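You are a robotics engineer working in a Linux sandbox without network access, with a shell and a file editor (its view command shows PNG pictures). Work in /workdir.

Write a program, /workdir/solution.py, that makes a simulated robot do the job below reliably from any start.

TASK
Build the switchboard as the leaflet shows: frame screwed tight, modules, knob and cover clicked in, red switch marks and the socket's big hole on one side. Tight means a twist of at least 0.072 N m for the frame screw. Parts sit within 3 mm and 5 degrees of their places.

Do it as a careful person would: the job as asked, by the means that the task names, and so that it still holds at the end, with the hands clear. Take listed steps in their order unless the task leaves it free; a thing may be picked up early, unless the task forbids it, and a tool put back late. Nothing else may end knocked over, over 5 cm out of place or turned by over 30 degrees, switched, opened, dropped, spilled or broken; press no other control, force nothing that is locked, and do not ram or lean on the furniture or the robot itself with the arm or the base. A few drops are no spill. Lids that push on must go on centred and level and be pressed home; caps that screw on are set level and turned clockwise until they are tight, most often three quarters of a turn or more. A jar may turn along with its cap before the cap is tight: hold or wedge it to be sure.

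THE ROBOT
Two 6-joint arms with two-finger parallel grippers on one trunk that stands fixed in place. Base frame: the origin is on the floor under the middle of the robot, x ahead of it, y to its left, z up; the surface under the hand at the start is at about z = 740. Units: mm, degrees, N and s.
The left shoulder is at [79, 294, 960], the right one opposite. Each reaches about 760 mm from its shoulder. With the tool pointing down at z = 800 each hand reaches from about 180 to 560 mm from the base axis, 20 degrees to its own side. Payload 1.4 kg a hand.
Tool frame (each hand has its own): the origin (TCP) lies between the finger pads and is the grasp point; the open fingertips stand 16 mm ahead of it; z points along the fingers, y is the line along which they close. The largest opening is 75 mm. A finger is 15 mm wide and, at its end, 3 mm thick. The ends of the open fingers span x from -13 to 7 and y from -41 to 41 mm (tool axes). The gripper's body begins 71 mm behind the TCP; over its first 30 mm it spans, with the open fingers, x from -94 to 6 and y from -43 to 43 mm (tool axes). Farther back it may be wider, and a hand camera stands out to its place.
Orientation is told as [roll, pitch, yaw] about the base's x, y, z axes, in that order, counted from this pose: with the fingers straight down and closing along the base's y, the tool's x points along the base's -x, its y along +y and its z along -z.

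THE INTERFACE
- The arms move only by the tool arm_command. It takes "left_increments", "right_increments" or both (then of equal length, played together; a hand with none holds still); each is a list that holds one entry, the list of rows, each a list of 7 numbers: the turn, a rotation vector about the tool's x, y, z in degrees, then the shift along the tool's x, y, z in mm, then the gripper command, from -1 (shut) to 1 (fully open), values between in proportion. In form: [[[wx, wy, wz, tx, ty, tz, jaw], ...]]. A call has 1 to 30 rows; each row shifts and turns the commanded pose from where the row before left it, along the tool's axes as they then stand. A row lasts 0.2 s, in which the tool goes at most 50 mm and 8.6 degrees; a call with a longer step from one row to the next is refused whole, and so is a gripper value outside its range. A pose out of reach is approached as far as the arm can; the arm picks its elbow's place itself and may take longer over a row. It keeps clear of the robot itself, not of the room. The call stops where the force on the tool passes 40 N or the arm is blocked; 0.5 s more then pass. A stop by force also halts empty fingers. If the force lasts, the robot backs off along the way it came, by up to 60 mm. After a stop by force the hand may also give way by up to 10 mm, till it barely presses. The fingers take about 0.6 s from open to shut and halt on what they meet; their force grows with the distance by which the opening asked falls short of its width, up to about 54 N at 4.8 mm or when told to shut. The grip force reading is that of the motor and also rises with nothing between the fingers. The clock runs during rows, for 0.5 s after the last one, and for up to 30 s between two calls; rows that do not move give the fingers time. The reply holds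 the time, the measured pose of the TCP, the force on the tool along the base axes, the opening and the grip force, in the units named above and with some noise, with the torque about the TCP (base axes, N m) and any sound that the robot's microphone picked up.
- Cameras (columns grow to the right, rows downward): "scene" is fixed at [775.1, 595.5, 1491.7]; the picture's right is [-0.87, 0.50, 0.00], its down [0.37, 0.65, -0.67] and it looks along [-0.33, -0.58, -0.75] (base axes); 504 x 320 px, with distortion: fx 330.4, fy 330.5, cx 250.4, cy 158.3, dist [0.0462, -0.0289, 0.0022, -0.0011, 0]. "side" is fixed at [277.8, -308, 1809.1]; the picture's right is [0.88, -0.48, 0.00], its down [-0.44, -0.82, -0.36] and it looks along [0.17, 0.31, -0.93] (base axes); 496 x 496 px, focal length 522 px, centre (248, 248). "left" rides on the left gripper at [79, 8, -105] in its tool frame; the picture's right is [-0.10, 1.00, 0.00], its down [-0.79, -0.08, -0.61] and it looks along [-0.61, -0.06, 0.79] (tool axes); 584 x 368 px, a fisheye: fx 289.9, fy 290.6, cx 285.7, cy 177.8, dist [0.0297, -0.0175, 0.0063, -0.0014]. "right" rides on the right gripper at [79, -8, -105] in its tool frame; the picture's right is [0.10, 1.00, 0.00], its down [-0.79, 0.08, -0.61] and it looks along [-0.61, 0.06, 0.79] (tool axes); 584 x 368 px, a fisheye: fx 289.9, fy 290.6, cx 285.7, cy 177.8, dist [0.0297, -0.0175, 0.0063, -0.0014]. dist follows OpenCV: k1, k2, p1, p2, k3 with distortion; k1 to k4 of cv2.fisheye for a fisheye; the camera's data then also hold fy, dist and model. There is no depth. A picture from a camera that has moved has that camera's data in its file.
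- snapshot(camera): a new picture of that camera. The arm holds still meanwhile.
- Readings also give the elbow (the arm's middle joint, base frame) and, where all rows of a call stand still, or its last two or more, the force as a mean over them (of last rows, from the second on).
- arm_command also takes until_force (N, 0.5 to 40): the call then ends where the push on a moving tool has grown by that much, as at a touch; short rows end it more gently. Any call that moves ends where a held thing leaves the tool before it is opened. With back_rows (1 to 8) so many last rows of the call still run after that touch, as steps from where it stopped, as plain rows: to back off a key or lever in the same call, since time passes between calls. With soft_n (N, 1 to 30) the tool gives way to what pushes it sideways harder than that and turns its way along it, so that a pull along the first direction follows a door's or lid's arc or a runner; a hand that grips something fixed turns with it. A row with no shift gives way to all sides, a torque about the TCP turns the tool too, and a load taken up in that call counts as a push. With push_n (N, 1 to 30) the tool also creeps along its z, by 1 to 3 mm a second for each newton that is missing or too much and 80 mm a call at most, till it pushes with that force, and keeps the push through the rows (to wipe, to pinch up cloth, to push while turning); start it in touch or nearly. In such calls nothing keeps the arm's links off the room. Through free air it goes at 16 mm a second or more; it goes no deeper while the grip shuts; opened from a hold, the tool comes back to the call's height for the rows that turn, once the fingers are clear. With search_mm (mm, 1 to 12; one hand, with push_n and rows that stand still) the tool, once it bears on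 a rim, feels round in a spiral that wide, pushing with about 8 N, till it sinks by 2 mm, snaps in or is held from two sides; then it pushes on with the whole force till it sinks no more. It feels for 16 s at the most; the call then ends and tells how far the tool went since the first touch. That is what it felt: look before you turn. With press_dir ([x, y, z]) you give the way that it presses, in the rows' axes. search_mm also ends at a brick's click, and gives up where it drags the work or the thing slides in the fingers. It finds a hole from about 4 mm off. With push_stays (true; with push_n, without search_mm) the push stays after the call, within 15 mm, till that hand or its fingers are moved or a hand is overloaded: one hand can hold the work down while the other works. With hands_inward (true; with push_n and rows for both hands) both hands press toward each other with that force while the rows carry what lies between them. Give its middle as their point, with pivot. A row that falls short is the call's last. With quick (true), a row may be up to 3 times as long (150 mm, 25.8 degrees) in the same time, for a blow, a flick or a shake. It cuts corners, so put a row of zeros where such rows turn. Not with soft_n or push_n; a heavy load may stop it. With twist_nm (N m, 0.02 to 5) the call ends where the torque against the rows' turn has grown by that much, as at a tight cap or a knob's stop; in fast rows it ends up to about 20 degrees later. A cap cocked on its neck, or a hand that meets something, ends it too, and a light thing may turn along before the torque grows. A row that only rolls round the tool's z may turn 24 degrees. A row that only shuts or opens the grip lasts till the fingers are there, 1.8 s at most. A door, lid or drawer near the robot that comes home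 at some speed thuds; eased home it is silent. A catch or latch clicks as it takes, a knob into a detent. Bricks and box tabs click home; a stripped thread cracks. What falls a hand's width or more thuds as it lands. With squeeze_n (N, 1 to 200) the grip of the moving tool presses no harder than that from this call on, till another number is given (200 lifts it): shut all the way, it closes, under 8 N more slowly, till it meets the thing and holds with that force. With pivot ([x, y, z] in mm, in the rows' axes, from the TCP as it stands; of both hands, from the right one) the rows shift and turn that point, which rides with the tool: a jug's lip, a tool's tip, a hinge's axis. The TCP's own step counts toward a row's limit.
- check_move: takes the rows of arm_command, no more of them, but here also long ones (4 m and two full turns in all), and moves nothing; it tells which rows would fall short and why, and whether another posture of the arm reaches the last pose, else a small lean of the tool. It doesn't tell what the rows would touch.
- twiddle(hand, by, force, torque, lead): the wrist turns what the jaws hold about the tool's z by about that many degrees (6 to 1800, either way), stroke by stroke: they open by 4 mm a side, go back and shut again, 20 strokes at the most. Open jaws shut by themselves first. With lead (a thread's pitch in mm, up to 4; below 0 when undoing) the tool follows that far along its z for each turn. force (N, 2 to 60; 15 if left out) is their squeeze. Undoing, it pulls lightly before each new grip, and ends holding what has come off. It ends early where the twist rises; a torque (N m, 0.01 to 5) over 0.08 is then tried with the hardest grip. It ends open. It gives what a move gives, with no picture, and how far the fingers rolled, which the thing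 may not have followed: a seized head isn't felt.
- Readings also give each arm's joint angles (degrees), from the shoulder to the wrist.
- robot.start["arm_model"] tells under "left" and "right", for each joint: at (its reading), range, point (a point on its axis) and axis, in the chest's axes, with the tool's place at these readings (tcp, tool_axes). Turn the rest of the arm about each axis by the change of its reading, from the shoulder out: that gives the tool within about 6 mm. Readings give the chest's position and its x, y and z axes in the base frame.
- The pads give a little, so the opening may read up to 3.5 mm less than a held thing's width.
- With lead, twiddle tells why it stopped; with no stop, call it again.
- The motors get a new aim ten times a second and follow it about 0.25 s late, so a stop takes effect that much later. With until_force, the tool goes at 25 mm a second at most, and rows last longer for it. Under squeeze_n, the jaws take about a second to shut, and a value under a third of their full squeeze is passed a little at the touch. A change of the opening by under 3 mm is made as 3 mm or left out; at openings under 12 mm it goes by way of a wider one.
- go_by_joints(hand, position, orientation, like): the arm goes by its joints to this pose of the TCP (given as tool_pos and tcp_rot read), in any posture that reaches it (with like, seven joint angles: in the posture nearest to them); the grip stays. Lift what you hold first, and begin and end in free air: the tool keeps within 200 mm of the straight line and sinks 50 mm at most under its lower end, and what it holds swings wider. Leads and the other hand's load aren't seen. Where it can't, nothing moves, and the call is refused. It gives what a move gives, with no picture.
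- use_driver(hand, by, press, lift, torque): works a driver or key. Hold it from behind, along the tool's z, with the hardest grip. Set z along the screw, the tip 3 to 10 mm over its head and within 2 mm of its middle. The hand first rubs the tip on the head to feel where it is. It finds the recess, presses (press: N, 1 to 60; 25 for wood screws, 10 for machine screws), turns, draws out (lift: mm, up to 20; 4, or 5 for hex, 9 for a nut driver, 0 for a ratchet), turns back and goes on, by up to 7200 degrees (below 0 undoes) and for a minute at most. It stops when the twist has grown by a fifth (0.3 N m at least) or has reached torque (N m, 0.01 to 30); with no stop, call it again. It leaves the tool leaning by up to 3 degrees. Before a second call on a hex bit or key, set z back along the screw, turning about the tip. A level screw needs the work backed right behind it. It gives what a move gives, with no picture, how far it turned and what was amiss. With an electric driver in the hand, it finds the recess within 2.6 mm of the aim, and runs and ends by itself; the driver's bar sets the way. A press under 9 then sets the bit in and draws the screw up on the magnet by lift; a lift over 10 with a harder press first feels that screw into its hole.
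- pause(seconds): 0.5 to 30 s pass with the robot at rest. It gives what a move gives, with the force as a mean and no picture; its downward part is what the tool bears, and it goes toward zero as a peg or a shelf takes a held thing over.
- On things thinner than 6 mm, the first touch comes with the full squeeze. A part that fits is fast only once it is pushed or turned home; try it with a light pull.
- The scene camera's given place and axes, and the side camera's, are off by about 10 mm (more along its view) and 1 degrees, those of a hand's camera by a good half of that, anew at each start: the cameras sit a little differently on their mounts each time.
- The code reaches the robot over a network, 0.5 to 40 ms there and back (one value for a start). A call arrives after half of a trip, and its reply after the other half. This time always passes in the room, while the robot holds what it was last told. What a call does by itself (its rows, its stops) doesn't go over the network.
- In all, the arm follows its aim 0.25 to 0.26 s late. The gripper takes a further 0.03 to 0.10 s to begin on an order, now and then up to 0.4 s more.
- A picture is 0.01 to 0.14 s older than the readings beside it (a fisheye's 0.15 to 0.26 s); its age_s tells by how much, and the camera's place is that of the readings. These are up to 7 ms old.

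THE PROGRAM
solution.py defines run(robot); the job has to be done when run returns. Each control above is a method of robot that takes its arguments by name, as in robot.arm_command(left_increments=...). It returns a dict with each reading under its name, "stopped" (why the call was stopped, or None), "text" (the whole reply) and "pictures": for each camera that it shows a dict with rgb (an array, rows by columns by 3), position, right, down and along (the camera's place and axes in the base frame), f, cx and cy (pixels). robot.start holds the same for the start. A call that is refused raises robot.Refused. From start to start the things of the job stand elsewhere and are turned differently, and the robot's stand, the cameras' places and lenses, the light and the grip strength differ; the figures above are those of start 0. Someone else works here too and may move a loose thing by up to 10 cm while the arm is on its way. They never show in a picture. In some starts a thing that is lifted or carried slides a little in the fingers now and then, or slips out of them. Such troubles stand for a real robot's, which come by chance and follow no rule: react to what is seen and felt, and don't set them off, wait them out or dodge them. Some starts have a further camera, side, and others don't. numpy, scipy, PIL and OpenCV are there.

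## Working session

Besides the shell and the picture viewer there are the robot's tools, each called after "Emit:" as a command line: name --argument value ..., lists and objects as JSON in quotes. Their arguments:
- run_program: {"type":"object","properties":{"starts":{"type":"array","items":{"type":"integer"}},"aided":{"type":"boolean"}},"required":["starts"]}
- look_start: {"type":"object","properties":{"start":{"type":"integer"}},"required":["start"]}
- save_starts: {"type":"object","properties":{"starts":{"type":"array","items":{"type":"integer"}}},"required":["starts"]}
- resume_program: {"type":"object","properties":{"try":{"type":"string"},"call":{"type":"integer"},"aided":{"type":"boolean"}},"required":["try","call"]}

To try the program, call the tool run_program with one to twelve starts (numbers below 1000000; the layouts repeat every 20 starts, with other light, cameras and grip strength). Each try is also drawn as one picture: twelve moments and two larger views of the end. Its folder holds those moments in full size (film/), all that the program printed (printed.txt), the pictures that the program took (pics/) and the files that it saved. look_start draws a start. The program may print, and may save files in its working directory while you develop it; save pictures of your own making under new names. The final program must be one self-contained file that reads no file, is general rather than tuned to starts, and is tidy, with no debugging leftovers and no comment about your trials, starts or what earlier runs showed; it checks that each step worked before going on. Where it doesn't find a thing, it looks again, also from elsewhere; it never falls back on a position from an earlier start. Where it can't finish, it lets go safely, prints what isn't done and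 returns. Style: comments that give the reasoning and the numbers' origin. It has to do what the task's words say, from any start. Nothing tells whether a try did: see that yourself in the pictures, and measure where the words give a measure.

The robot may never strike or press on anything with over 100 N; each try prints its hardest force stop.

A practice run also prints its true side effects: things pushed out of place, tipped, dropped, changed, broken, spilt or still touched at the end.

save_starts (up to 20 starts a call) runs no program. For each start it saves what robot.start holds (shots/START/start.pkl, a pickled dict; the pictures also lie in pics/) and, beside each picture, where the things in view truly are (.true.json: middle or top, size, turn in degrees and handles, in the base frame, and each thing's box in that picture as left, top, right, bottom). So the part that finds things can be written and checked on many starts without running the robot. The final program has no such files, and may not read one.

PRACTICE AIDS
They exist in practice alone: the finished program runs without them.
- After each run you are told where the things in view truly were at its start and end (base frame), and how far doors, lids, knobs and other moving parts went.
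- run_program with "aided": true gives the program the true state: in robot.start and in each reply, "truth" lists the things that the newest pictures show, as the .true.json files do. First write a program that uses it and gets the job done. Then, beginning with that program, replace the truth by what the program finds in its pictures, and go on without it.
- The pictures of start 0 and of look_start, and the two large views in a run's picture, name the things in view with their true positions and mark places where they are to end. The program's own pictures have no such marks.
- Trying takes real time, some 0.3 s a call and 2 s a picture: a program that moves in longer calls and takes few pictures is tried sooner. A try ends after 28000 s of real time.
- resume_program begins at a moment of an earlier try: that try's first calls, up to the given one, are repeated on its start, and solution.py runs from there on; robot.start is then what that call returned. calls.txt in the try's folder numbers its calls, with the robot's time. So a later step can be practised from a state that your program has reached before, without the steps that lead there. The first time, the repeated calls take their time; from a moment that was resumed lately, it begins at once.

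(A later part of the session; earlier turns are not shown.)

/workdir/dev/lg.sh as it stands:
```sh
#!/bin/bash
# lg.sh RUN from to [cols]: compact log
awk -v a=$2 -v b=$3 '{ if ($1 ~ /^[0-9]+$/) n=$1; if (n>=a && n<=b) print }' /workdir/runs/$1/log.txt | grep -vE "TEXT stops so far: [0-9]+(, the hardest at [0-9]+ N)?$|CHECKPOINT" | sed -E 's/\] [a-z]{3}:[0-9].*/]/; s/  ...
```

```bash
cd /workdir && dev/lg.sh 030_start9 337 352 | grep -vE "rest<|moved (frame|soc|dim|swi|bell|fuse|ind|scr|knob)" | cut -c1-150 | sed -E 's/ w [0-9.]+//'; dev/lg.sh 030_start12 196 215 | grep -vE "rest<" | cut -c1-150 | sed -E 's/ w [0-9.]+//';  dev/lg.sh 030_start9 758 816 | grep -vE "rest<|moved (frame|soc|dim|swi|bell|fuse|ind|scr|knob)" | cut -c1-150 | sed -E 's/ w [0-9.]+//' | tail -52
```

```text
337 r 1 [468.1 -26.8 844.2] lag [0.9 0.4 4.5] F [-2.4 -1.3 -0.8] move<go
338 r 17 [309.4 -334 912.1] lag [-2.3 -1.2 0.9] F [3.4 1 0] move<go
339 l 12 [643.7 205.8 857.3] lag [-3.6 -1 -8.9] F [-2.9 0.5 -0.7] move<go
340 l 1 [637.1 206.2 819.6] lag [2 -1.1 4] F [12.9 -2.2 0.6] move<go
341 l 1 [639.9 204.7 816] lag [1.4 -0.8 3.4] F [9 -2.2 0.8] miss [0.5 -0.4 0.7] pick
343 LOOK left [0.1 0.1 -0.2 -0 0.1 0]
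344 l 6 [643.4 204.2 799.1] lag [-1.4 -0.9 -5.4] F [-0.2 -0.2 0.3] miss [2.2 -0.3 8.7] pick
346 LOOK left [-0.5 0 -0.6 -0 0 0]
347 l 4 [638.4 204.7 777.6] lag [0.9 -0.8 -0.5] F [2.7 -1 -0.1] miss [-2.4 0.1 -4.8] creep
348 l 1 [642.4 203.5 778.9] lag [-0.6 0.4 -3.1] F [-14.3 3.4 -0.1] miss [1.5 -1.3 2.5] creep
349 l 2 [642.6 205 775.9] lag [-2.4 0 -5.7] F [0.3 0.7 0.9] miss [1.7 0.3 2.5] creep
350 l 1 [640 204 769.9] lag [-1.6 0.7 -4.1] F [9 -1.7 0] miss [-0.8 -0.6 -1.4] creep
351 l 1 [638.8 206.5 765.2] lag [0.1 -1.1 1.2] F [-7.8 1.5 0.6] miss [-1.7 1.9 -5.1] creep
351 PRINT Trouble with setting the switch in slot 5: the fingers met something over the switch
352 l 3 [638.5 206 765.5] lag [0.5 -0.5 0.9] F [-0.1 0.5 0.1] grip<clear_hands
196 l 1 [471.6 25.7 844.1] lag [-0.4 -0.5 3.5] F [0.5 -0.3 -0.7] move<go
197 l 17 [548.3 143.6 849.3] lag [0 2 -1.7] F [0.2 0.2 -0.8] move<go
198 l 1 [548.2 143.6 826.8] lag [0.1 2 -3.2] F [0.6 -0.6 1.1] move<go
199 l 3 [547.9 146.2 813] lag [0.4 1.4 -0.6] F [4.6 -1.1 0.5] miss [-0.4 0.6 -2.6] pick
201 LOOK left [0.6 -1.1 -0 -0 -0.1 0.1]
 moved indicator 0.98 [0.2 0.1 0.3 -0.3 -0 0] [469.4 24.6 772.5][-0.6 0.2 0.1] true [469, 24, 789] y-90 t1 z [772, 806]
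201 PRINT Trouble with setting the switch in slot 3: the switch is no longer where it was
202 l 3 [547.3 145.9 812.6] lag [0.2 0.6 -0.3] F [0.6 0.2 0.9] grip<clear_hands
203 l 4 [545.4 145.6 838.7] lag [1.7 0.3 3.9] F [-7.1 1.7 -2] move<rise
205 l 1 [545.4 145.5 847.1] lag [0.1 0.3 0.6] F [2 -0.1 1] move<go
206 l 1 [554.6 144.6 855.3] lag [-1.2 -1.1 -2.8] F [-12.9 3.4 -1.6] move<go
208 LOOK left [0.1 0.6 -0.3 -0 -0.1 -0]
 moved indicator 0.91 [0 0.1 0 -0.1 -0 0] [469.4 24.6 772.5][-0.6 0.2 0.2] true [469, 24, 789] y-90 t1 z [772, 806]
209 l 3 [625.6 112 853.6] lag [-0.9 -0.6 -5.8] F [11.2 -3.7 1] move<go
210 l 1 [624 112.8 824.4] lag [0.5 -1.4 -0.8] F [4.7 -1.8 0.8] move<go
211 l 2 [626.4 110.6 820] lag [-1.1 -0.7 -5.2] F [2.3 0.1 1.3] miss [1.8 -0.7 4.4] pick
213 LOOK left [-0.9 1 -0.6 0 0 -0]
214 l 7 [624.7 110.6 790.1] lag [-1 -0.2 -4.7] F [1.3 0.9 1.4] miss [-0.1 -0.5 -0.5] pick
 held cover 0.73 dgrip [-0.3 0.1 -0.2 0.1 -0 0] [674.3 -77 770.4][-0.4 1.5 -0.2] true [675, -76, 776] y-90 t2 z [768, 783]
768 r 3 [658.2 -229.6 854.4] lag [3.5 0.7 11.3] F [-6.3 -1.5 -2.7] move<go
769 r 7 [455.7 -229.3 858.7] lag [1.4 2.3 4.1] F [4.2 0.7 0.5] move<go
770 r 1 [456.1 -230.2 843.1] lag [1.2 3.3 -0.4] F [0.6 1 4.4] move<go
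771 r 2 [457.1 -226.1 834.5] lag [1.5 2.5 -0.2] F [0.4 -0.3 2.2] miss [-0.3 0.8 -0.2] close_in
773 LOOK right [-1.4 -0.6 -0.4 -0 -0 0]
 held cover 0.68 dgrip [-0.1 0 0.1 0 0 0] [470.6 -74.5 833][0 -0.2 -0.2] true [471, -74, 839] y-90 t0 z [833, 844]
774 r 4 [457.3 -226.5 820.4] lag [1.4 1.8 -0] F [1.1 -1.2 0.2] miss [-0.2 0.3 -0.3] close_in
776 LOOK right [-0.4 0.3 -0.1 0 -0 0]
 held cover 0.68 dgrip [0.1 -0 -0 -0 0 -0.1] [469.7 -74.5 817.9][-0 -0.2 -0.3] true [470, -74, 824] y-90 t0 z [818, 830]
777 r 3 [457.4 -225.9 809.6] lag [1.6 1 0] F [0.4 -0.9 1.8] miss [-0.2 0.9 -0] close_in
779 LOOK right [-0.1 0.1 -0 0 0 0]
 held cover 0.67 dgrip [-0 -0 0 -0 0 -0] [469.9 -74.4 807][-0 -0.2 -0.4] true [470, -74, 813] y-90 t0 z [807, 819]
780 r 1 [455.9 -227 805.3] lag [3.2 1.5 1.2] F [-0.8 0.1 0.4] miss [-1.6 -0.1 -1.3] creep
781 r 1 [457.7 -227.2 805.3] lag [3.1 1.8 0.6] F [-1.2 0.4 0.4] miss [0.1 -0.3 0.7] creep
782 r 1 [458.3 -226.6 803.7] lag [2.4 1.7 0.6] F [0.3 0.5 0.9] miss [0.7 0.1 0.1] creep
783 r 1 [458.3 -226.6 803.7] lag [1.8 1.4 0.6] F [-0.2 0 0.3] miss [0.7 0.1 0.1] creep
784 r 1 [458.4 -226.8 803.1] lag [0.9 1.5 1.2] F [0.8 1.1 1.6] miss [0.8 -0.1 -0.6] creep
785 r 1 [458.3 -226.7 803.1] lag [0.2 1.4 1.7] F [1.3 0.1 0.8] miss [0.7 0 -0.6] creep
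786 r 1 [457.4 -226.7 802.9] lag [0.4 1.3 2.5] F [2.5 0.2 -1.3] miss [-0.2 0.1 -0.8] creep
788 LOOK right [0.1 0.5 0.1 -0 -0 -0.1]
 held cover 0.72 dgrip [-0.3 0 0.1 0 0 0.1] [469.1 -74.4 800.6][0.2 -0.2 -0.1] true [469, -73, 806] y-90 t0 z [800, 812]
789 r 3 [456.9 -225.9 802.9] lag [1 1 2.4] F [2.3 0.6 -1.2] grip<release
790 r 3 [454.8 -225.9 824.7] lag [2.1 -0.1 3.2] F [-0.6 0.1 -1.2] move<rise
792 LOOK right [-0 -0.3 0.1 -0.1 -0 0]
 moved cover 0.82 [0 -0.3 0.7 -0.1 0.4 -0] [469.2 -74.4 793.4][0 0.2 -0.3] true [470, -74, 799] y-90 t0 z [793, 804]
792 STEP 27 clicking the cover on
793 r 2 [453.3 -226 857] lag [1.2 0.2 3.2] F [0.7 -0.2 -3.7] move<go
794 r 17 [469.6 -75.5 861.4] lag [-0.3 1.1 -1.2] F [-1.6 -0.6 -0.8] move<go
795 r 2 [470.1 -75.7 827.1] lag [-0.9 1.3 -3] F [1.9 1.1 1.3] move<go
796 r 3 [469.9 -74.3 816.2] lag [-1.5 1.2 -3.1] F [0.5 0.2 1] miss [0.6 0.1 0.1] close_in
798 LOOK right [1.1 -0.4 -0.9 0.1 0.2 -0.1]
 moved cover 0.85 [0.2 0 -0.1 -0 -0.1 0.1] [469.4 -74.4 793.3][0 0 -0.2] true [470, -74, 799] y-90 t0 z [793, 804]
799 r 2 [469.1 -75 808.6] lag [-1.4 1.9 -1.5] F [-9.9 -5 0.2] miss [-0.2 -0.6 -1.5] creep
800 r 1 [468.5 -73.2 807.1] lag [-0.7 0.8 -1.6] F [-0.7 -1.4 1] miss [-0.6 1.2 -0] creep
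801 r 1 [469.2 -72.2 806.3] lag [-0.6 -1.3 -2.8] F [-1.4 -1.6 -0.8] miss [0 2.1 1.2] creep
802 r 1 [469.2 -74.1 803.9] lag [-0.6 -1.5 -3.5] F [1.7 0.5 1.8] miss [-0.1 0.2 0.7] creep
803 r 3 [468.9 -74.4 802.9] lag [-7 -5 -15.7] F [-1.1 -0.3 5] bear_down<click
804 r 3 [468.7 -74.2 802.6] lag [-11 -7.4 -24.4] F [4.3 2.2 7.7] bear_down<click
805 r 3 [468.6 -74.8 801.4] lag [-15.4 -9.7 -31.5] F [-2.5 -0.3 9] bear_down<click
806 r 3 [468.4 -75 800.9] lag [-20.1 -11.7 -40] F [-5.7 -1.9 13.1] bear_down<click
807 TEXT heard: snap
807 r 3 [468.4 -74.7 799.4] lag [-24.9 -14.5 -46.6] F [-3.9 -1.3 14.1] bear_down<click
808 r 4 [469 -74.5 802.3] lag [-0.5 -1.1 -4.2] F [-1 -1.2 1.6] bear_down<click
809 r 4 [467 -75.4 822.5] lag [1.8 0.8 4.8] F [1.1 1.1 -0.1] move<rise
811 LOOK right [-0 0.1 0.1 0.1 0.1 -0]
 moved cover 0.96 [0.1 -0.2 0.7 -0.2 -0.1 -0] [469.5 -74.8 792.4][-0.3 -0.1 -0.2] true [470, -75, 798] y-90 t0 z [792, 803]
812 r 3 [467.5 -74.4 823.7] lag [1.1 0.2 3.5] F [-1.1 -0.9 -0.9] grip<clear_hands
813 r 4 [466.4 -74.7 849.3] lag [1.1 0.2 4.4] F [-1.4 -1.2 -1.4] move<rise
815 r 1 [465.2 -75.4 856.6] lag [1.2 0.5 3.5] F [-1.1 -0.8 -1.6] move<go
816 r 16 [307.9 -334.3 911.9] lag [-1.5 -1 1.3] F [-1.9 2.7 -1] move<go
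816 PRINT real 1388 s
```

```bash
cd /workdir && ls && wc -l src/*.py && cat src/10_base.py src/40_arm.py
```

```text
b.sh
build.sh
dev
m.png
m1.png
m_side.png
old
peek.py
pics
runs
shots
solution.py
src
start0
   91 src/10_base.py
  214 src/20_shapes.py
  282 src/30_pictures.py
  269 src/40_arm.py
  360 src/50_scene.py
  317 src/60_handling.py
  306 src/70_job.py
 1839 total
"""Build the switchboard of the leaflet with two soft arms and their hand cameras."""
import re
from collections import namedtuple
from functools import partial
from itertools import product

import cv2
import numpy as np
from scipy.spatial import ConvexHull
from scipy.spatial.transform import Rotation


class Trouble(Exception):
    """A step did not work out; the text says what was seen or felt."""


# ----------------------------------------------------------------------------
# Poses: 4 x 4 matrices, in mm and degrees
# ----------------------------------------------------------------------------

FINGERS_DOWN = np.diag([-1.0, 1.0, -1.0])  # the tool's axes at roll = pitch = yaw = 0


def turn(degrees):
    """The rotation matrix of a rotation vector."""
    return cv2.Rodrigues(np.radians(np.asarray(degrees, float)))[0]


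def angles(matrix):
    """The rotation vector of a rotation matrix."""
    return Rotation.from_matrix(matrix).as_rotvec(degrees=True)


def pose(place=(0, 0, 0), axes=None):
    result = np.eye(4)
    result[:3, 3] = place
    if axes is not None:
        result[:3, :3] = axes
    return result


def upright(x, y, z, yaw=0.0):
    return pose((x, y, z), turn((0, 0, yaw)))


def inverse(frame):
    return pose(-frame[:3, :3].T @ frame[:3, 3], frame[:3, :3].T)


def apply(frame, points):
    return np.asarray(points, float) @ frame[:3, :3].T + frame[:3, 3]


def moved(frame, step):
    """The frame after a shift and a turn (six numbers) along its own axes."""
    return frame @ pose(step[:3], turn(step[3:]))


def between(start, end):
    """The step that moved() needs to get from start to end."""
    step = inverse(start) @ end
    return np.r_[step[:3, 3], angles(step[:3, :3])]


def carried(frame, other):
    """The matrix that takes a small step of frame to the step of another that is fixed to it."""
    return np.stack([between(other, moved(frame, 0.01 * step) @ inverse(frame) @ other)
                     for step in np.eye(6)], 1) / 0.01


def raised(frame, height):
    return pose((0, 0, height)) @ frame


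def yaw_of(frame):
    return float(np.degrees(np.arctan2(frame[1, 0], frame[0, 0])))


def tilt_of(frame):
    return float(np.degrees(np.arccos(np.clip(frame[2, 2], -1, 1))))


def norm(vector):
    return float(np.linalg.norm(vector))


def spread(*sigmas):
    """The covariance of independent errors."""
    return np.diag(np.square(np.array(sigmas, float)))


# ----------------------------------------------------------------------------
# The arms
# ----------------------------------------------------------------------------

JOINTS = [0, 1, 3, 4, 5, 6]  # the third of the seven entries is a fixed one
ROW_SHIFT, ROW_TURN = 48.0, 8.3  # a little under what one row may do
WIDE_OPEN = 75.0
STIFFNESS = np.array([80, 80, 80, 10, 10, 10])  # N m a radian: the force read against the lag

# What puts the true tool off its reading, and about how much of it there is.
OFFSETS, SAG, FOOT, TOOL, LOCAL = (slice(0, 6), slice(6, 9), slice(9, 15), slice(15, 21),
                                   slice(21, 27))
LOCAL_SIGMAS = (0.9, 0.9, 0.9, 0.2, 0.2, 0.2)
ERROR_SIGMAS = ((1.5, 1.5, 2, 3, 3, 3)      # the joints' zeros
                + (1, 1, 1)                 # shoulder, elbow and wrist bend under their load
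                + (8, 8, 8, 0.7, 0.7, 1.5)    # the arm's foot
                + (2, 2, 2, 1, 1, 1)        # the hand on the wrist
                + LOCAL_SIGMAS)             # the rest, which holds only near the last look
LOCAL_RANGE = 150.0  # mm; a degree of turn counts as 3 mm


def hand_axes(lean, yaw=0.0):
    """Tool axes with the fingers leaning that far forward, then turned about the vertical."""
    return turn((0, 0, yaw)) @ turn((0, -lean, 0)) @ FINGERS_DOWN


class Chain:
    """An arm's kinematics, from the model that the robot gives."""

    def __init__(self, start, name):
        model = start['arm_model'][name]
        chest = pose(start['chest position'], np.array(start['chest axes']).T)
        self.given = np.array(model['at'])[JOINTS]
        self.low, self.high = np.array(model['range'])[JOINTS].T
        self.points = apply(chest, model['point'])[JOINTS]
        axes = (np.array(model['axis']) @ chest[:3, :3].T)[JOINTS]
        self.axes = axes / np.linalg.norm(axes, axis=1)[:, None]
        tool_axes = Rotation.from_matrix(np.array(model['tool_axes']).T).as_matrix()
        self.tool = chest @ pose(model['tcp'], tool_axes)

    def forward(self, joints):
        """The tool's pose, and its shift (mm) and turn for a degree of each joint."""
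        frame, points, axes = np.eye(4), [], []
        for point, axis, angle in zip(self.points, self.axes, joints - self.given):
            points.append(apply(frame, point))
            axes.append(frame[:3, :3] @ axis)
            rotation = turn(axis * angle)
            frame = frame @ pose(point - rotation @ point, rotation)
        tool = frame @ self.tool
        return tool, np.c_[np.radians(np.cross(axes, tool[:3, 3] - points)), axes].T

    def solve(self, goal, joints=None, forward=None):
        """Joint angles for a pose by damped least squares, and the mm they miss it by."""
        if joints is None:  # begin facing the goal, with the elbow up and the wrist unrolled
            bearing = np.degrees(np.arctan2(*(goal[:3, 3] - self.points[0])[1::-1]))
            joints = np.array([bearing * np.sign(self.axes[0, 2]), 45, 80, 45, 90, 0])
        weight = np.array([1, 1, 1, 3, 3, 3.0])
        for _ in range(60):
            tool, gains = (forward or self.forward)(joints)
            miss = np.r_[goal[:3, 3] - tool[:3, 3], angles(goal[:3, :3] @ tool[:3, :3].T)] * weight
            if norm(miss) < 0.02:
                break
            gains = gains * weight[:, None]
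            step = gains.T @ np.linalg.solve(gains @ gains.T + 0.01 * np.eye(6), miss)
            joints = np.clip(joints + step * min(1, 15 / np.abs(step).max()), self.low, self.high)
        return joints, norm(miss)


class Arm:
    """One arm.  Its methods take and give true poses; what is off in the readings is learnt
    from the hand camera and kept in error."""

    def __init__(self, robot, name):
        self.robot, self.name = robot, name
        self.side = 1 if name == 'left' else -1
        self.chain = Chain(robot.start, name)
        self.error = np.zeros(len(ERROR_SIGMAS))
        self.jaw = 1.0
        self.held, self.held_width = None, 0.0
        self.parked = False
        self.snaps = 0               # how many have been heard
        self.take(robot.start)
        self.aim = self.reading      # the commanded pose, which the soft arm trails
        self.adrift = False          # whether a stop has made the aim uncertain
        self.looked_at = self.reading
        self.given_mount = inverse(self.reading) @ Picture(robot.start['pictures'][name]).pose
        self.mount = self.given_mount

    def take(self, reply):
        def value(key):
            return np.array(reply[f'{self.name}_{key}'], float)

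        axes = Rotation.from_euler('xyz', value('tcp_rot'), degrees=True).as_matrix()
        self.reading = pose(value('tool_pos'), axes @ FINGERS_DOWN)
        self.joints = self.chain.solve(self.reading, value('joint angles')[JOINTS])[0]
        self.width = float(value('grip_width'))
        self.reply = self.listen(reply)

    def listen(self, reply):
        self.snaps += bool(re.search(r'heard:.*\bsnap\b', reply.get('text') or ''))
        return reply

    # -- from joint readings to the true pose and back

    def nearness(self, reading):
        """How much of the local error, as last seen, still holds at that reading."""
        step = between(self.looked_at, reading)
        return np.exp(-(norm(step[:3]) + 3 * norm(step[3:])) / LOCAL_RANGE)

    def forward(self, joints, error=None):
        error = self.error if error is None else error
        reading, gains = self.chain.forward(joints)
        true_joints = joints + error[OFFSETS]
        true_joints[1:4] -= error[SAG] * gains[2, 1:4] / 7  # 7 mm a degree: a lever of 400 mm
        tool, gains = self.chain.forward(true_joints)
        foot = pose(self.chain.points[0])
        tool = moved(foot, error[FOOT]) @ inverse(foot) @ tool
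        return moved(tool, error[TOOL] + error[LOCAL] * self.nearness(reading)), gains

    @property
    def pose(self):
        return self.forward(self.joints)[0]

    def camera_gains(self):
        """How the camera's pose changes with each number in error."""
        camera = self.pose @ self.mount
        return np.stack([
            between(camera, self.forward(self.joints, self.error + 0.01 * step)[0] @ self.mount)
            for step in np.eye(len(self.error))], 1) / 0.01

    def joints_for(self, goal):
        """The joint readings at that true pose, or None if it is out of easy reach."""
        joints, miss = self.chain.solve(goal, forward=self.forward)
        room = np.minimum(joints - self.chain.low, self.chain.high - joints)
        return joints if miss < 0.1 and room.min() > 2 else None

    def outward(self, goal, length):
        """That pose, moved level away from the arm's foot."""
        away = (goal[:3, 3] - self.chain.points[0]) * [1, 1, 0]
        return pose(away * length / norm(away)) @ goal

    def has_room(self, goal, margin=12.0):
        """Whether the goal is in reach, with a margin for what later looks may show."""
        return self.joints_for(self.outward(goal, margin)) is not None

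    def drawn_in(self, goal):
        """A pose in free air, drawn toward the arm's foot as far as its reach demands."""
        nearer = (self.outward(goal, -length) for length in range(0, 150, 10))
        return next((tool for tool in nearer if self.joints_for(tool) is not None), goal)

    def reading_for(self, goal):
        joints = self.joints_for(goal)
        if joints is None:
            raise Trouble(f'the {self.name} arm does not reach {goal[:3, 3].round().tolist()}')
        return self.chain.forward(joints)[0]

    # -- moving

    def send(self, aims, **options):
        """Command these poses, one a row."""
        for first in range(0, len(aims), 30):
            rows, last = [], self.aim
            for aim in aims[first:first + 30]:
                step = between(last, aim).round(1)  # the robot takes tenths
                rows.append([*step[3:].tolist(), *step[:3].tolist(), self.jaw])
                last = moved(last, step)
            self.take(self.robot.arm_command(**{f'{self.name}_increments': [rows]}, **options))
            self.aim = last
            if self.reply['stopped']:  # a stop sets the aim to where the tool is
                self.aim, self.adrift = self.reading, True
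            if self.held is not None and self.has_lost():
                raise Trouble(f'the {self.held.kind} has slipped out of the fingers')
            if self.reply['stopped']:
                break
        return self.reply

    @staticmethod
    def line(start, end, pace):
        """Poses from start to end, eased at both ends and about pace mm apart."""
        shift, twist = end[:3, 3] - start[:3, 3], between(start, end)[3:]
        count = int(np.ceil(max(1, norm(shift) / min(pace, ROW_SHIFT / 1.5),
                                1.5 * norm(twist) / ROW_TURN)))
        t = np.arange(1, count + 1) / count
        return [pose(start[:3, 3] + s * shift, start[:3, :3] @ turn(s * twist))
                for s in t * t * (3 - 2 * t)]

    def move(self, goal, pace=32.0):
        """Go to a pose.  Friction leaves the tool up to 5 mm short."""
        end, joints = self.reading_for(goal), self.joints_for(goal)
        if abs(joints[5] - self.joints[5]) < 120:
            return self.send(self.line(self.aim, end, pace))
        # The wrist does not roll all the way round, so the shorter way may be barred.
        half = self.chain.forward((joints + self.joints) / 2)[0]
        half[:3, 3] = (self.aim[:3, 3] + end[:3, 3]) / 2
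        return self.send(self.line(self.aim, half, pace) + self.line(half, end, pace))

    def nudge(self, goal, pace=5.0, **options):
        """Go a short way to goal.  The aim keeps its lead, which friction will need again."""
        aim = self.reading_for(goal) @ inverse(self.reading) @ self.aim
        return self.send(self.line(self.aim, aim, pace), **options)

    def sweep(self, goals, push=0.0, **options):
        """Go through poses that lie no more than a row apart, pushing down with the fingers."""
        aims = [self.pushing(self.reading_for(goal), push, FINGER_TIP) for goal in goals]
        return self.send(self.line(self.aim, aims[0], 5) + aims[1:], **options)

    def rise(self, height):
        """Go straight up into free air.  After a stop under load the tool springs back from its
        aim by a centimetre; here the aim is found again, as the tool trails it by some 6 mm."""
        adrift, self.adrift = self.adrift, False
        self.move(self.drawn_in(raised(self.pose, height + 8 * adrift)), pace=8)
        self.rest()
        if adrift:
            self.aim = raised(self.reading, 6)

    @property
    def lead(self):
        """How far the aim lies under the tool: up to 6 mm on the way down, more at a touch."""
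        return self.reading[2, 3] - self.aim[2, 3]

    def ease(self):
        """Stop pushing down."""
        if self.lead > 3:
            self.send(self.line(self.aim, raised(self.aim, self.lead - 2), 16))

    def pushing(self, aim, force, point):
        """That aim, led on so that the soft joints push a point of the tool straight down."""
        joints = self.chain.solve(aim)[0]
        tool, gains = self.forward(joints)
        down = np.array([0, 0, -force])
        moment = np.cross(tool[:3, :3] @ point, down)
        torques = (np.degrees(down @ gains[:3]) + moment @ gains[3:]) / 1000
        return self.chain.forward(joints + np.degrees(torques / STIFFNESS))[0]

    # -- the hand

    def open_to(self, width):
        """Set the opening for the rows to come."""
        self.jaw = float(np.clip(2 * width / WIDE_OPEN - 1, -1, 1))

    def grip(self, width, **options):
        self.open_to(width)
        return self.send([self.aim] * 3, **options)

    def hold(self, thing, grip, play):
        """Note that the thing is held at grip, give or take play about the pads."""
        self.held, self.held_width = thing, self.width
        thing.home, thing.grip = thing.pose, grip
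        thing.grip_covariance = thing.about_pads(play)

    def has_lost(self):
        return self.width < 0.4 * self.held_width

    def let_go(self):
        thing, self.held = self.held, None
        thing.pose, thing.grip = self.pose @ thing.grip, None
        return thing

    def rest(self):
        """Stand still for a moment: a picture is up to a quarter of a second old."""
        return self.send([self.aim])

    def picture(self):
        reply = self.listen(self.robot.snapshot(camera=self.name))
        picture = Picture(reply['pictures'][self.name])
        picture.pose, picture.mount, picture.width = self.pose @ self.mount, self.mount, self.width
        return picture
```

```bash
cd /workdir && cat src/60_handling.py
```

```text
# ----------------------------------------------------------------------------
# Finding, picking, inserting and pressing
# ----------------------------------------------------------------------------

SMALL_THINGS = {'fuse': 1, 'indicator': 1, 'switch': 4, 'bell': 1, 'dimmer': 1, 'socket': 1,
                'knob': 1, 'block': 1}
LONG_THINGS = {'frame': 1, 'cover': 1}
# Places of the left tool, mirrored for the right one, from which its camera overlooks that
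# half of the table, with an opening each: the fingers then hide something else every time.
VIEWS = ((440, 80, 920, 75), (450, 170, 910, 40), (460, 280, 910, 75), (560, 280, 855, 10))
MORE_VIEWS = ((540, 150, 870, 75), (470, 370, 915, 10), (330, 300, 920, 75), (330, 100, 920, 10))
LEANS = range(0, 55, 5)  # a leaning hand reaches farther: 4 mm a degree
HEADROOM = 42.0  # over the highest part; the arm hangs 13 mm under its aim and dips as it goes
TOUCH = 10.0     # mm of lead: about 3 N more than friction takes
PRESS = 30.0     # N; a push fit takes up to about 25
TRIES = 6

# How far things move unseen, in mm and degrees along and about their own axes.
NUDGED = spread(4, 4, 0, 0, 0, 3)            # a loose thing since it was last seen
GRIPPED = spread(0.4, 0.2, 0.4, 0.7, 3, 0.5)  # about the pads, as they close
LET_GO = spread(1.5, 1.5, 1.5, 2, 2, 2)
JOSTLED = spread(0.7, 0.7, 0, 0, 0, 0.2)     # the case has play between its rails


def grasp(x, y, z, lean, yaw=0.0):
    """The tool's pose on a thing, with the middle between the fingertips at that point."""
    axes = hand_axes(lean, yaw)
    return pose(np.array([x, y, z]) - axes @ FINGER_TIP, axes)


def either_way(x, y, z):
    """Grasps for a thing that may lie either way round, the most upright ones first."""
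    return [upright(0, 0, 0, yaw) @ grasp(x, y, z, lean) for lean in LEANS for yaw in (0, 180)]


def distance(first, second):
    return norm(first[:3, 3] - second[:3, 3])


def lowest(arm, tool):
    """The height of the lowest point of the fingers and of what they hold."""
    points = [FINGER_TIP]
    if arm.held is not None:
        points += list(apply(arm.held.grip, arm.held.shape.corners))
    return apply(tool, points)[:, 2].min()


class Handling:
    """What the two arms can do with the things of the scene."""

    def __init__(self, robot):
        self.robot = robot
        self.left, self.right = self.arms = Arm(robot, 'left'), Arm(robot, 'right')
        self.scene = Scene(self.arms)
        self.built = []  # the parts that are in the case

    def one(self, kind):
        return self.scene.of_kind(kind)[0]

    def nearer_first(self, place):
        """The arms; the nearer one reaches better, is stiffer and presses harder."""
        return sorted(self.arms, key=lambda arm: norm(place[:3, 3] - arm.chain.points[0]))

    # -- getting about

    def travel_height(self):
        tops = [apply(thing.pose, thing.shape.corners)[:, 2].max()
                for thing in self.scene.things if thing.grip is None]
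        return max([BOARD_TOP + 45] + tops) + HEADROOM

    def go(self, arm, goal):
        """Rise, go across, and come down on goal."""
        arm.parked = False
        way = [arm.pose, goal]
        gaps = [self.travel_height() - lowest(arm, tool) for tool in way]
        way = [arm.drawn_in(raised(tool, gap)) for tool, gap in zip(way, gaps) if gap > 3]
        for tool in way + [goal]:
            # A light arm that sticks for a moment is taken for blocked; it gets a second go.
            if arm.move(tool)['stopped'] and arm.move(tool, pace=16)['stopped']:
                raise Trouble(f'the {arm.name} arm was stopped: {arm.reply["stopped"]}')

    def park(self, arm):
        if not arm.parked:
            self.go(arm, pose((300, arm.side * 330, 930), hand_axes(0)))
            arm.parked = True

    def travel(self, arm, goal):
        """Go there with the other arm out of the way."""
        self.park(self.left if arm is self.right else self.right)
        self.go(arm, goal)

    def close_in(self, arm, goal, heights):
        """Come down on a goal, which is asked for anew after a look from each height."""
        self.travel(arm, arm.drawn_in(raised(goal(), heights[0] + 8)))
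        for height in heights:
            arm.nudge(raised(goal(), height))
            arm.rest()
            self.scene.look(arm)

    def creep(self, arm, goal, heights):
        """Come down through these heights over goal; a touch on the way ends it."""
        for height in heights:
            if arm.nudge(raised(goal, height))['stopped'] or arm.lead > TOUCH:
                return

    def look_again(self, arm):
        """Look after the hand has been at the case."""
        self.scene.loosen([self.one('case'), *self.built], JOSTLED)
        return self.scene.look(arm)

    def withdraw(self, arm, height=25):
        arm.rise(height)
        self.look_again(arm)

    # -- finding

    def stand_over(self, arm, x, y, z, opening):
        """Bring the tool there, as upright as the arm's reach allows."""
        lean = next((lean for lean in LEANS
                     if arm.joints_for(pose((x + 15, y, z), hand_axes(lean))) is not None), 35)
        arm.open_to(opening)
        self.travel(arm, arm.drawn_in(pose((x, y, z), hand_axes(lean))))
        arm.rest()

    def survey(self):
        """Look over the board with both hands, and find the things and the cameras' errors."""
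        pictures = []
        for arm in self.right, self.left:
            first = Picture(self.robot.start['pictures'][arm.name])
            first.width, own = self.robot.start[f'{arm.name}_grip_width'], []
            for x, y, z, opening in VIEWS:
                self.stand_over(arm, x, arm.side * y, z, opening)
                picture = arm.picture()
                own.append(picture)
                if len(own) <= 2:
                    arm.mount = fit_mount([first] + own, arm.given_mount)
                    picture.pose, picture.mount = arm.pose @ arm.mount, arm.mount
                if self.scene.things:
                    self.scene.look(arm, picture)
                else:
                    self.scene.search_case(arm, picture)
                if self.scene.things:
                    self.scene.search([picture], SMALL_THINGS)
                    pictures.append(self.scene.look(arm, picture))
        if not self.scene.things:
            raise Trouble('the case is not to be seen')
        self.scene.search(pictures, LONG_THINGS)

    def search(self, wanted, near=None):
        """Look from one place after another, first near a given one, till nothing is missing."""
        views = [(arm, x, arm.side * y, z, opening) for arm in self.arms
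                 for x, y, z, opening in VIEWS + MORE_VIEWS]
        if near is not None:
            x, y = near[:2, 3]
            views.sort(key=lambda view: norm(np.array(view[1:3]) - [x - 40, y]))
        pictures = []
        for view in views:
            if not self.scene.missing(wanted):
                return
            self.stand_over(*view)
            pictures.append(self.scene.look(view[0]))
            self.scene.search(pictures[-3:], wanted)
        if self.scene.missing(wanted):
            raise Trouble(f'not to be seen: {", ".join(self.scene.missing(wanted))}')

    def loose(self, kind):
        """The loose thing of that kind that is nearest to the case."""
        counts = {**SMALL_THINGS, **LONG_THINGS}
        if kind in counts:
            self.search({kind: counts[kind]}, self.scene.last_seen.get(kind))
        things = [thing for thing in self.scene.of_kind(kind) if thing not in self.built]
        if not things:
            raise Trouble(f'no loose {kind} is to be seen')
        return min(things, key=lambda thing: distance(thing.pose, self.one('case').pose))

    # -- picking and placing

    def choose(self, arms, grips, *places):
        """The first grip, and an arm, with which a thing is reached at all these places, with
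        room to come down on them from above."""
        for grip in grips:
            for arm in arms:
                if all(arm.has_room(raised(place @ grip, height))
                       for place in places for height in (0, 50)):
                    return arm, grip
        raise Trouble('no arm reaches both the part and its place')

    def pick(self, arm, thing, grip, width, play=GRIPPED):
        """Take a thing that is that wide at the grip, and see how it sits in the fingers."""
        arm.open_to(width + 15)
        self.scene.loosen([thing], NUDGED * (0.1 if thing.kind == 'screw' else 1))
        self.travel(arm, arm.drawn_in(raised(thing.pose @ grip, 53)))
        for height in 45, 20:
            arm.nudge(raised(thing.pose @ grip, height))
            arm.rest()
            self.scene.look(arm)
            if thing.quality < SEEN:
                self.scene.forget(thing)
                raise Trouble(f'the {thing.kind} is no longer where it was')
        self.creep(arm, thing.pose @ grip, (12, 6, 3, 1, 0))
        off = between(grip, inverse(thing.pose) @ arm.pose)
        if norm(off[:3]) > 5:
            raise Trouble(f'the fingers met something over the {thing.kind}')
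        arm.grip(0, squeeze_n=200)
        if not width - 4.5 < arm.width < width + 2:
            raise Trouble(f'the fingers closed to {arm.width} mm on the {thing.kind}')
        # The pads centre the thing between them and turn it square to their faces.
        arm.hold(thing, inverse(moved(grip, off * [1, 0, 1, 0, 1, 0])), play)
        arm.rise(25)
        self.scene.look(arm)

    def release(self, arm, more=10):
        """Stop pushing, and open by that much."""
        thing = arm.held
        arm.ease()
        arm.let_go()
        self.scene.put(thing, LET_GO)
        arm.grip(arm.width + more)

    def feel_around(self, arm, point):
        """Slide a point of the tool over a rim under a light push, in a spiral out and back.
        The tool trails its aim by some millimetres, so it circles less widely than that."""
        middle = arm.pushing(raised(arm.aim, arm.lead - 3), 1.5, point)
        t = np.linspace(0, 1, 60)
        radius, phase = 4.5 * np.sin(np.pi * t) ** 0.7, 2 * np.pi * 7.5 * t
        arm.send([pose((x, y, 0)) @ middle
                  for x, y in zip(radius * np.cos(phase), radius * np.sin(phase))])

    def sink(self, arm, rim, depth):
        """Lower the held thing, feeling for the way if it meets something.  Returns whether its
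        foot has got that deep under rim."""
        goal = rim @ inverse(arm.held.grip)

        def height():
            return between(rim, arm.pose @ arm.held.grip)[2]

        beyond = -depth - 1.5
        self.creep(arm, goal, [*np.arange(beyond, height() - 2, 1.8)[::-1], beyond])
        if height() > -depth:
            arm.ease()
            arm.nudge(raised(goal, height()))
            self.feel_around(arm, arm.held.grip[:3, 3])
            self.creep(arm, goal, (beyond, beyond))
        return height() < -depth

    def insert(self, arm, rim, depth=3):
        """Bring the held thing's foot that deep into the opening whose mouth is at rim()."""
        thing = arm.held

        def goal():
            return rim() @ inverse(thing.grip)

        self.close_in(arm, goal, (24, 12))
        for _ in range(TRIES):
            if self.sink(arm, rim(), depth):
                return
            arm.ease()
            arm.rise(17 + depth)
            arm.nudge(raised(goal(), 11))
            arm.rest()
            self.look_again(arm)
        raise Trouble(f'the {thing.kind} does not go in')

    # -- pressing

    def touch(self, where, opening):
        """Set the two fingertips on where(), that far apart along its x, so that they keep the
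        part level.  Leaning by 15 degrees they lie under the soft wrist, which suits a push."""
        tips = [grasp(0, 0, 0, lean, yaw) for lean in LEANS if lean >= 15 for yaw in (90, -90)]
        arm, tip = self.choose(self.nearer_first(where())[:1], tips, where())
        arm.open_to(opening)
        self.close_in(arm, lambda: where() @ tip, (12,))
        self.creep(arm, where() @ tip, (6, 3, 1, -1))
        return arm

    def bear_down(self, arm):
        """Push straight down with the fingertips until something snaps, and ease off again.
        The push grows only while the part does not yield.  Returns whether it snapped."""
        start = raised(arm.aim, max(0.0, arm.lead - 3))
        first, snaps = apply(arm.pose, FINGER_TIP), arm.snaps
        force, gone = 4.0, np.zeros(3)
        while force <= PRESS and arm.snaps == snaps and gone[2] > -30:
            # The aim follows the tool as it sinks, and counters its drift to the side.
            aim = arm.pushing(pose(gone * [-1, -1, 1] - [0, 0, 1]) @ start, force, FINGER_TIP)
            if arm.send(arm.line(arm.aim, aim, 8) + [aim])['stopped']:
                return arm.snaps > snaps
            before, gone = gone, apply(arm.pose, FINGER_TIP) - first
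            force += 2.6 * (before[2] - gone[2] < 2)
        arm.send(arm.line(arm.aim, raised(start, gone[2] + 0.1 * force), 16))
        return arm.snaps > snaps

    # -- when a step has gone wrong

    def put_back(self, arm):
        """Return the held thing to where it was picked up."""
        thing = arm.held
        self.close_in(arm, lambda: thing.home @ inverse(thing.grip), (30, 18))
        if thing.kind == 'screw':  # it stands in a hole of the block
            self.insert(arm, lambda: raised(thing.home, SHAPES['block'].most[2]))
        self.creep(arm, thing.home @ inverse(thing.grip), (12, 8, 5, 3, 1.5, 0))
        self.release(arm)

    def clear_hands(self):
        """Leave both hands empty and in free air."""
        for arm in self.arms:
            if arm.held is not None and arm.has_lost():
                self.scene.forget(arm.let_go())
            if arm.held is not None:
                arm.ease()
                arm.rise(20)
                self.put_back(arm)
            if not arm.parked:
                arm.ease()
                arm.grip(min(WIDE_OPEN, arm.width + 10))
                arm.rise(30)
```

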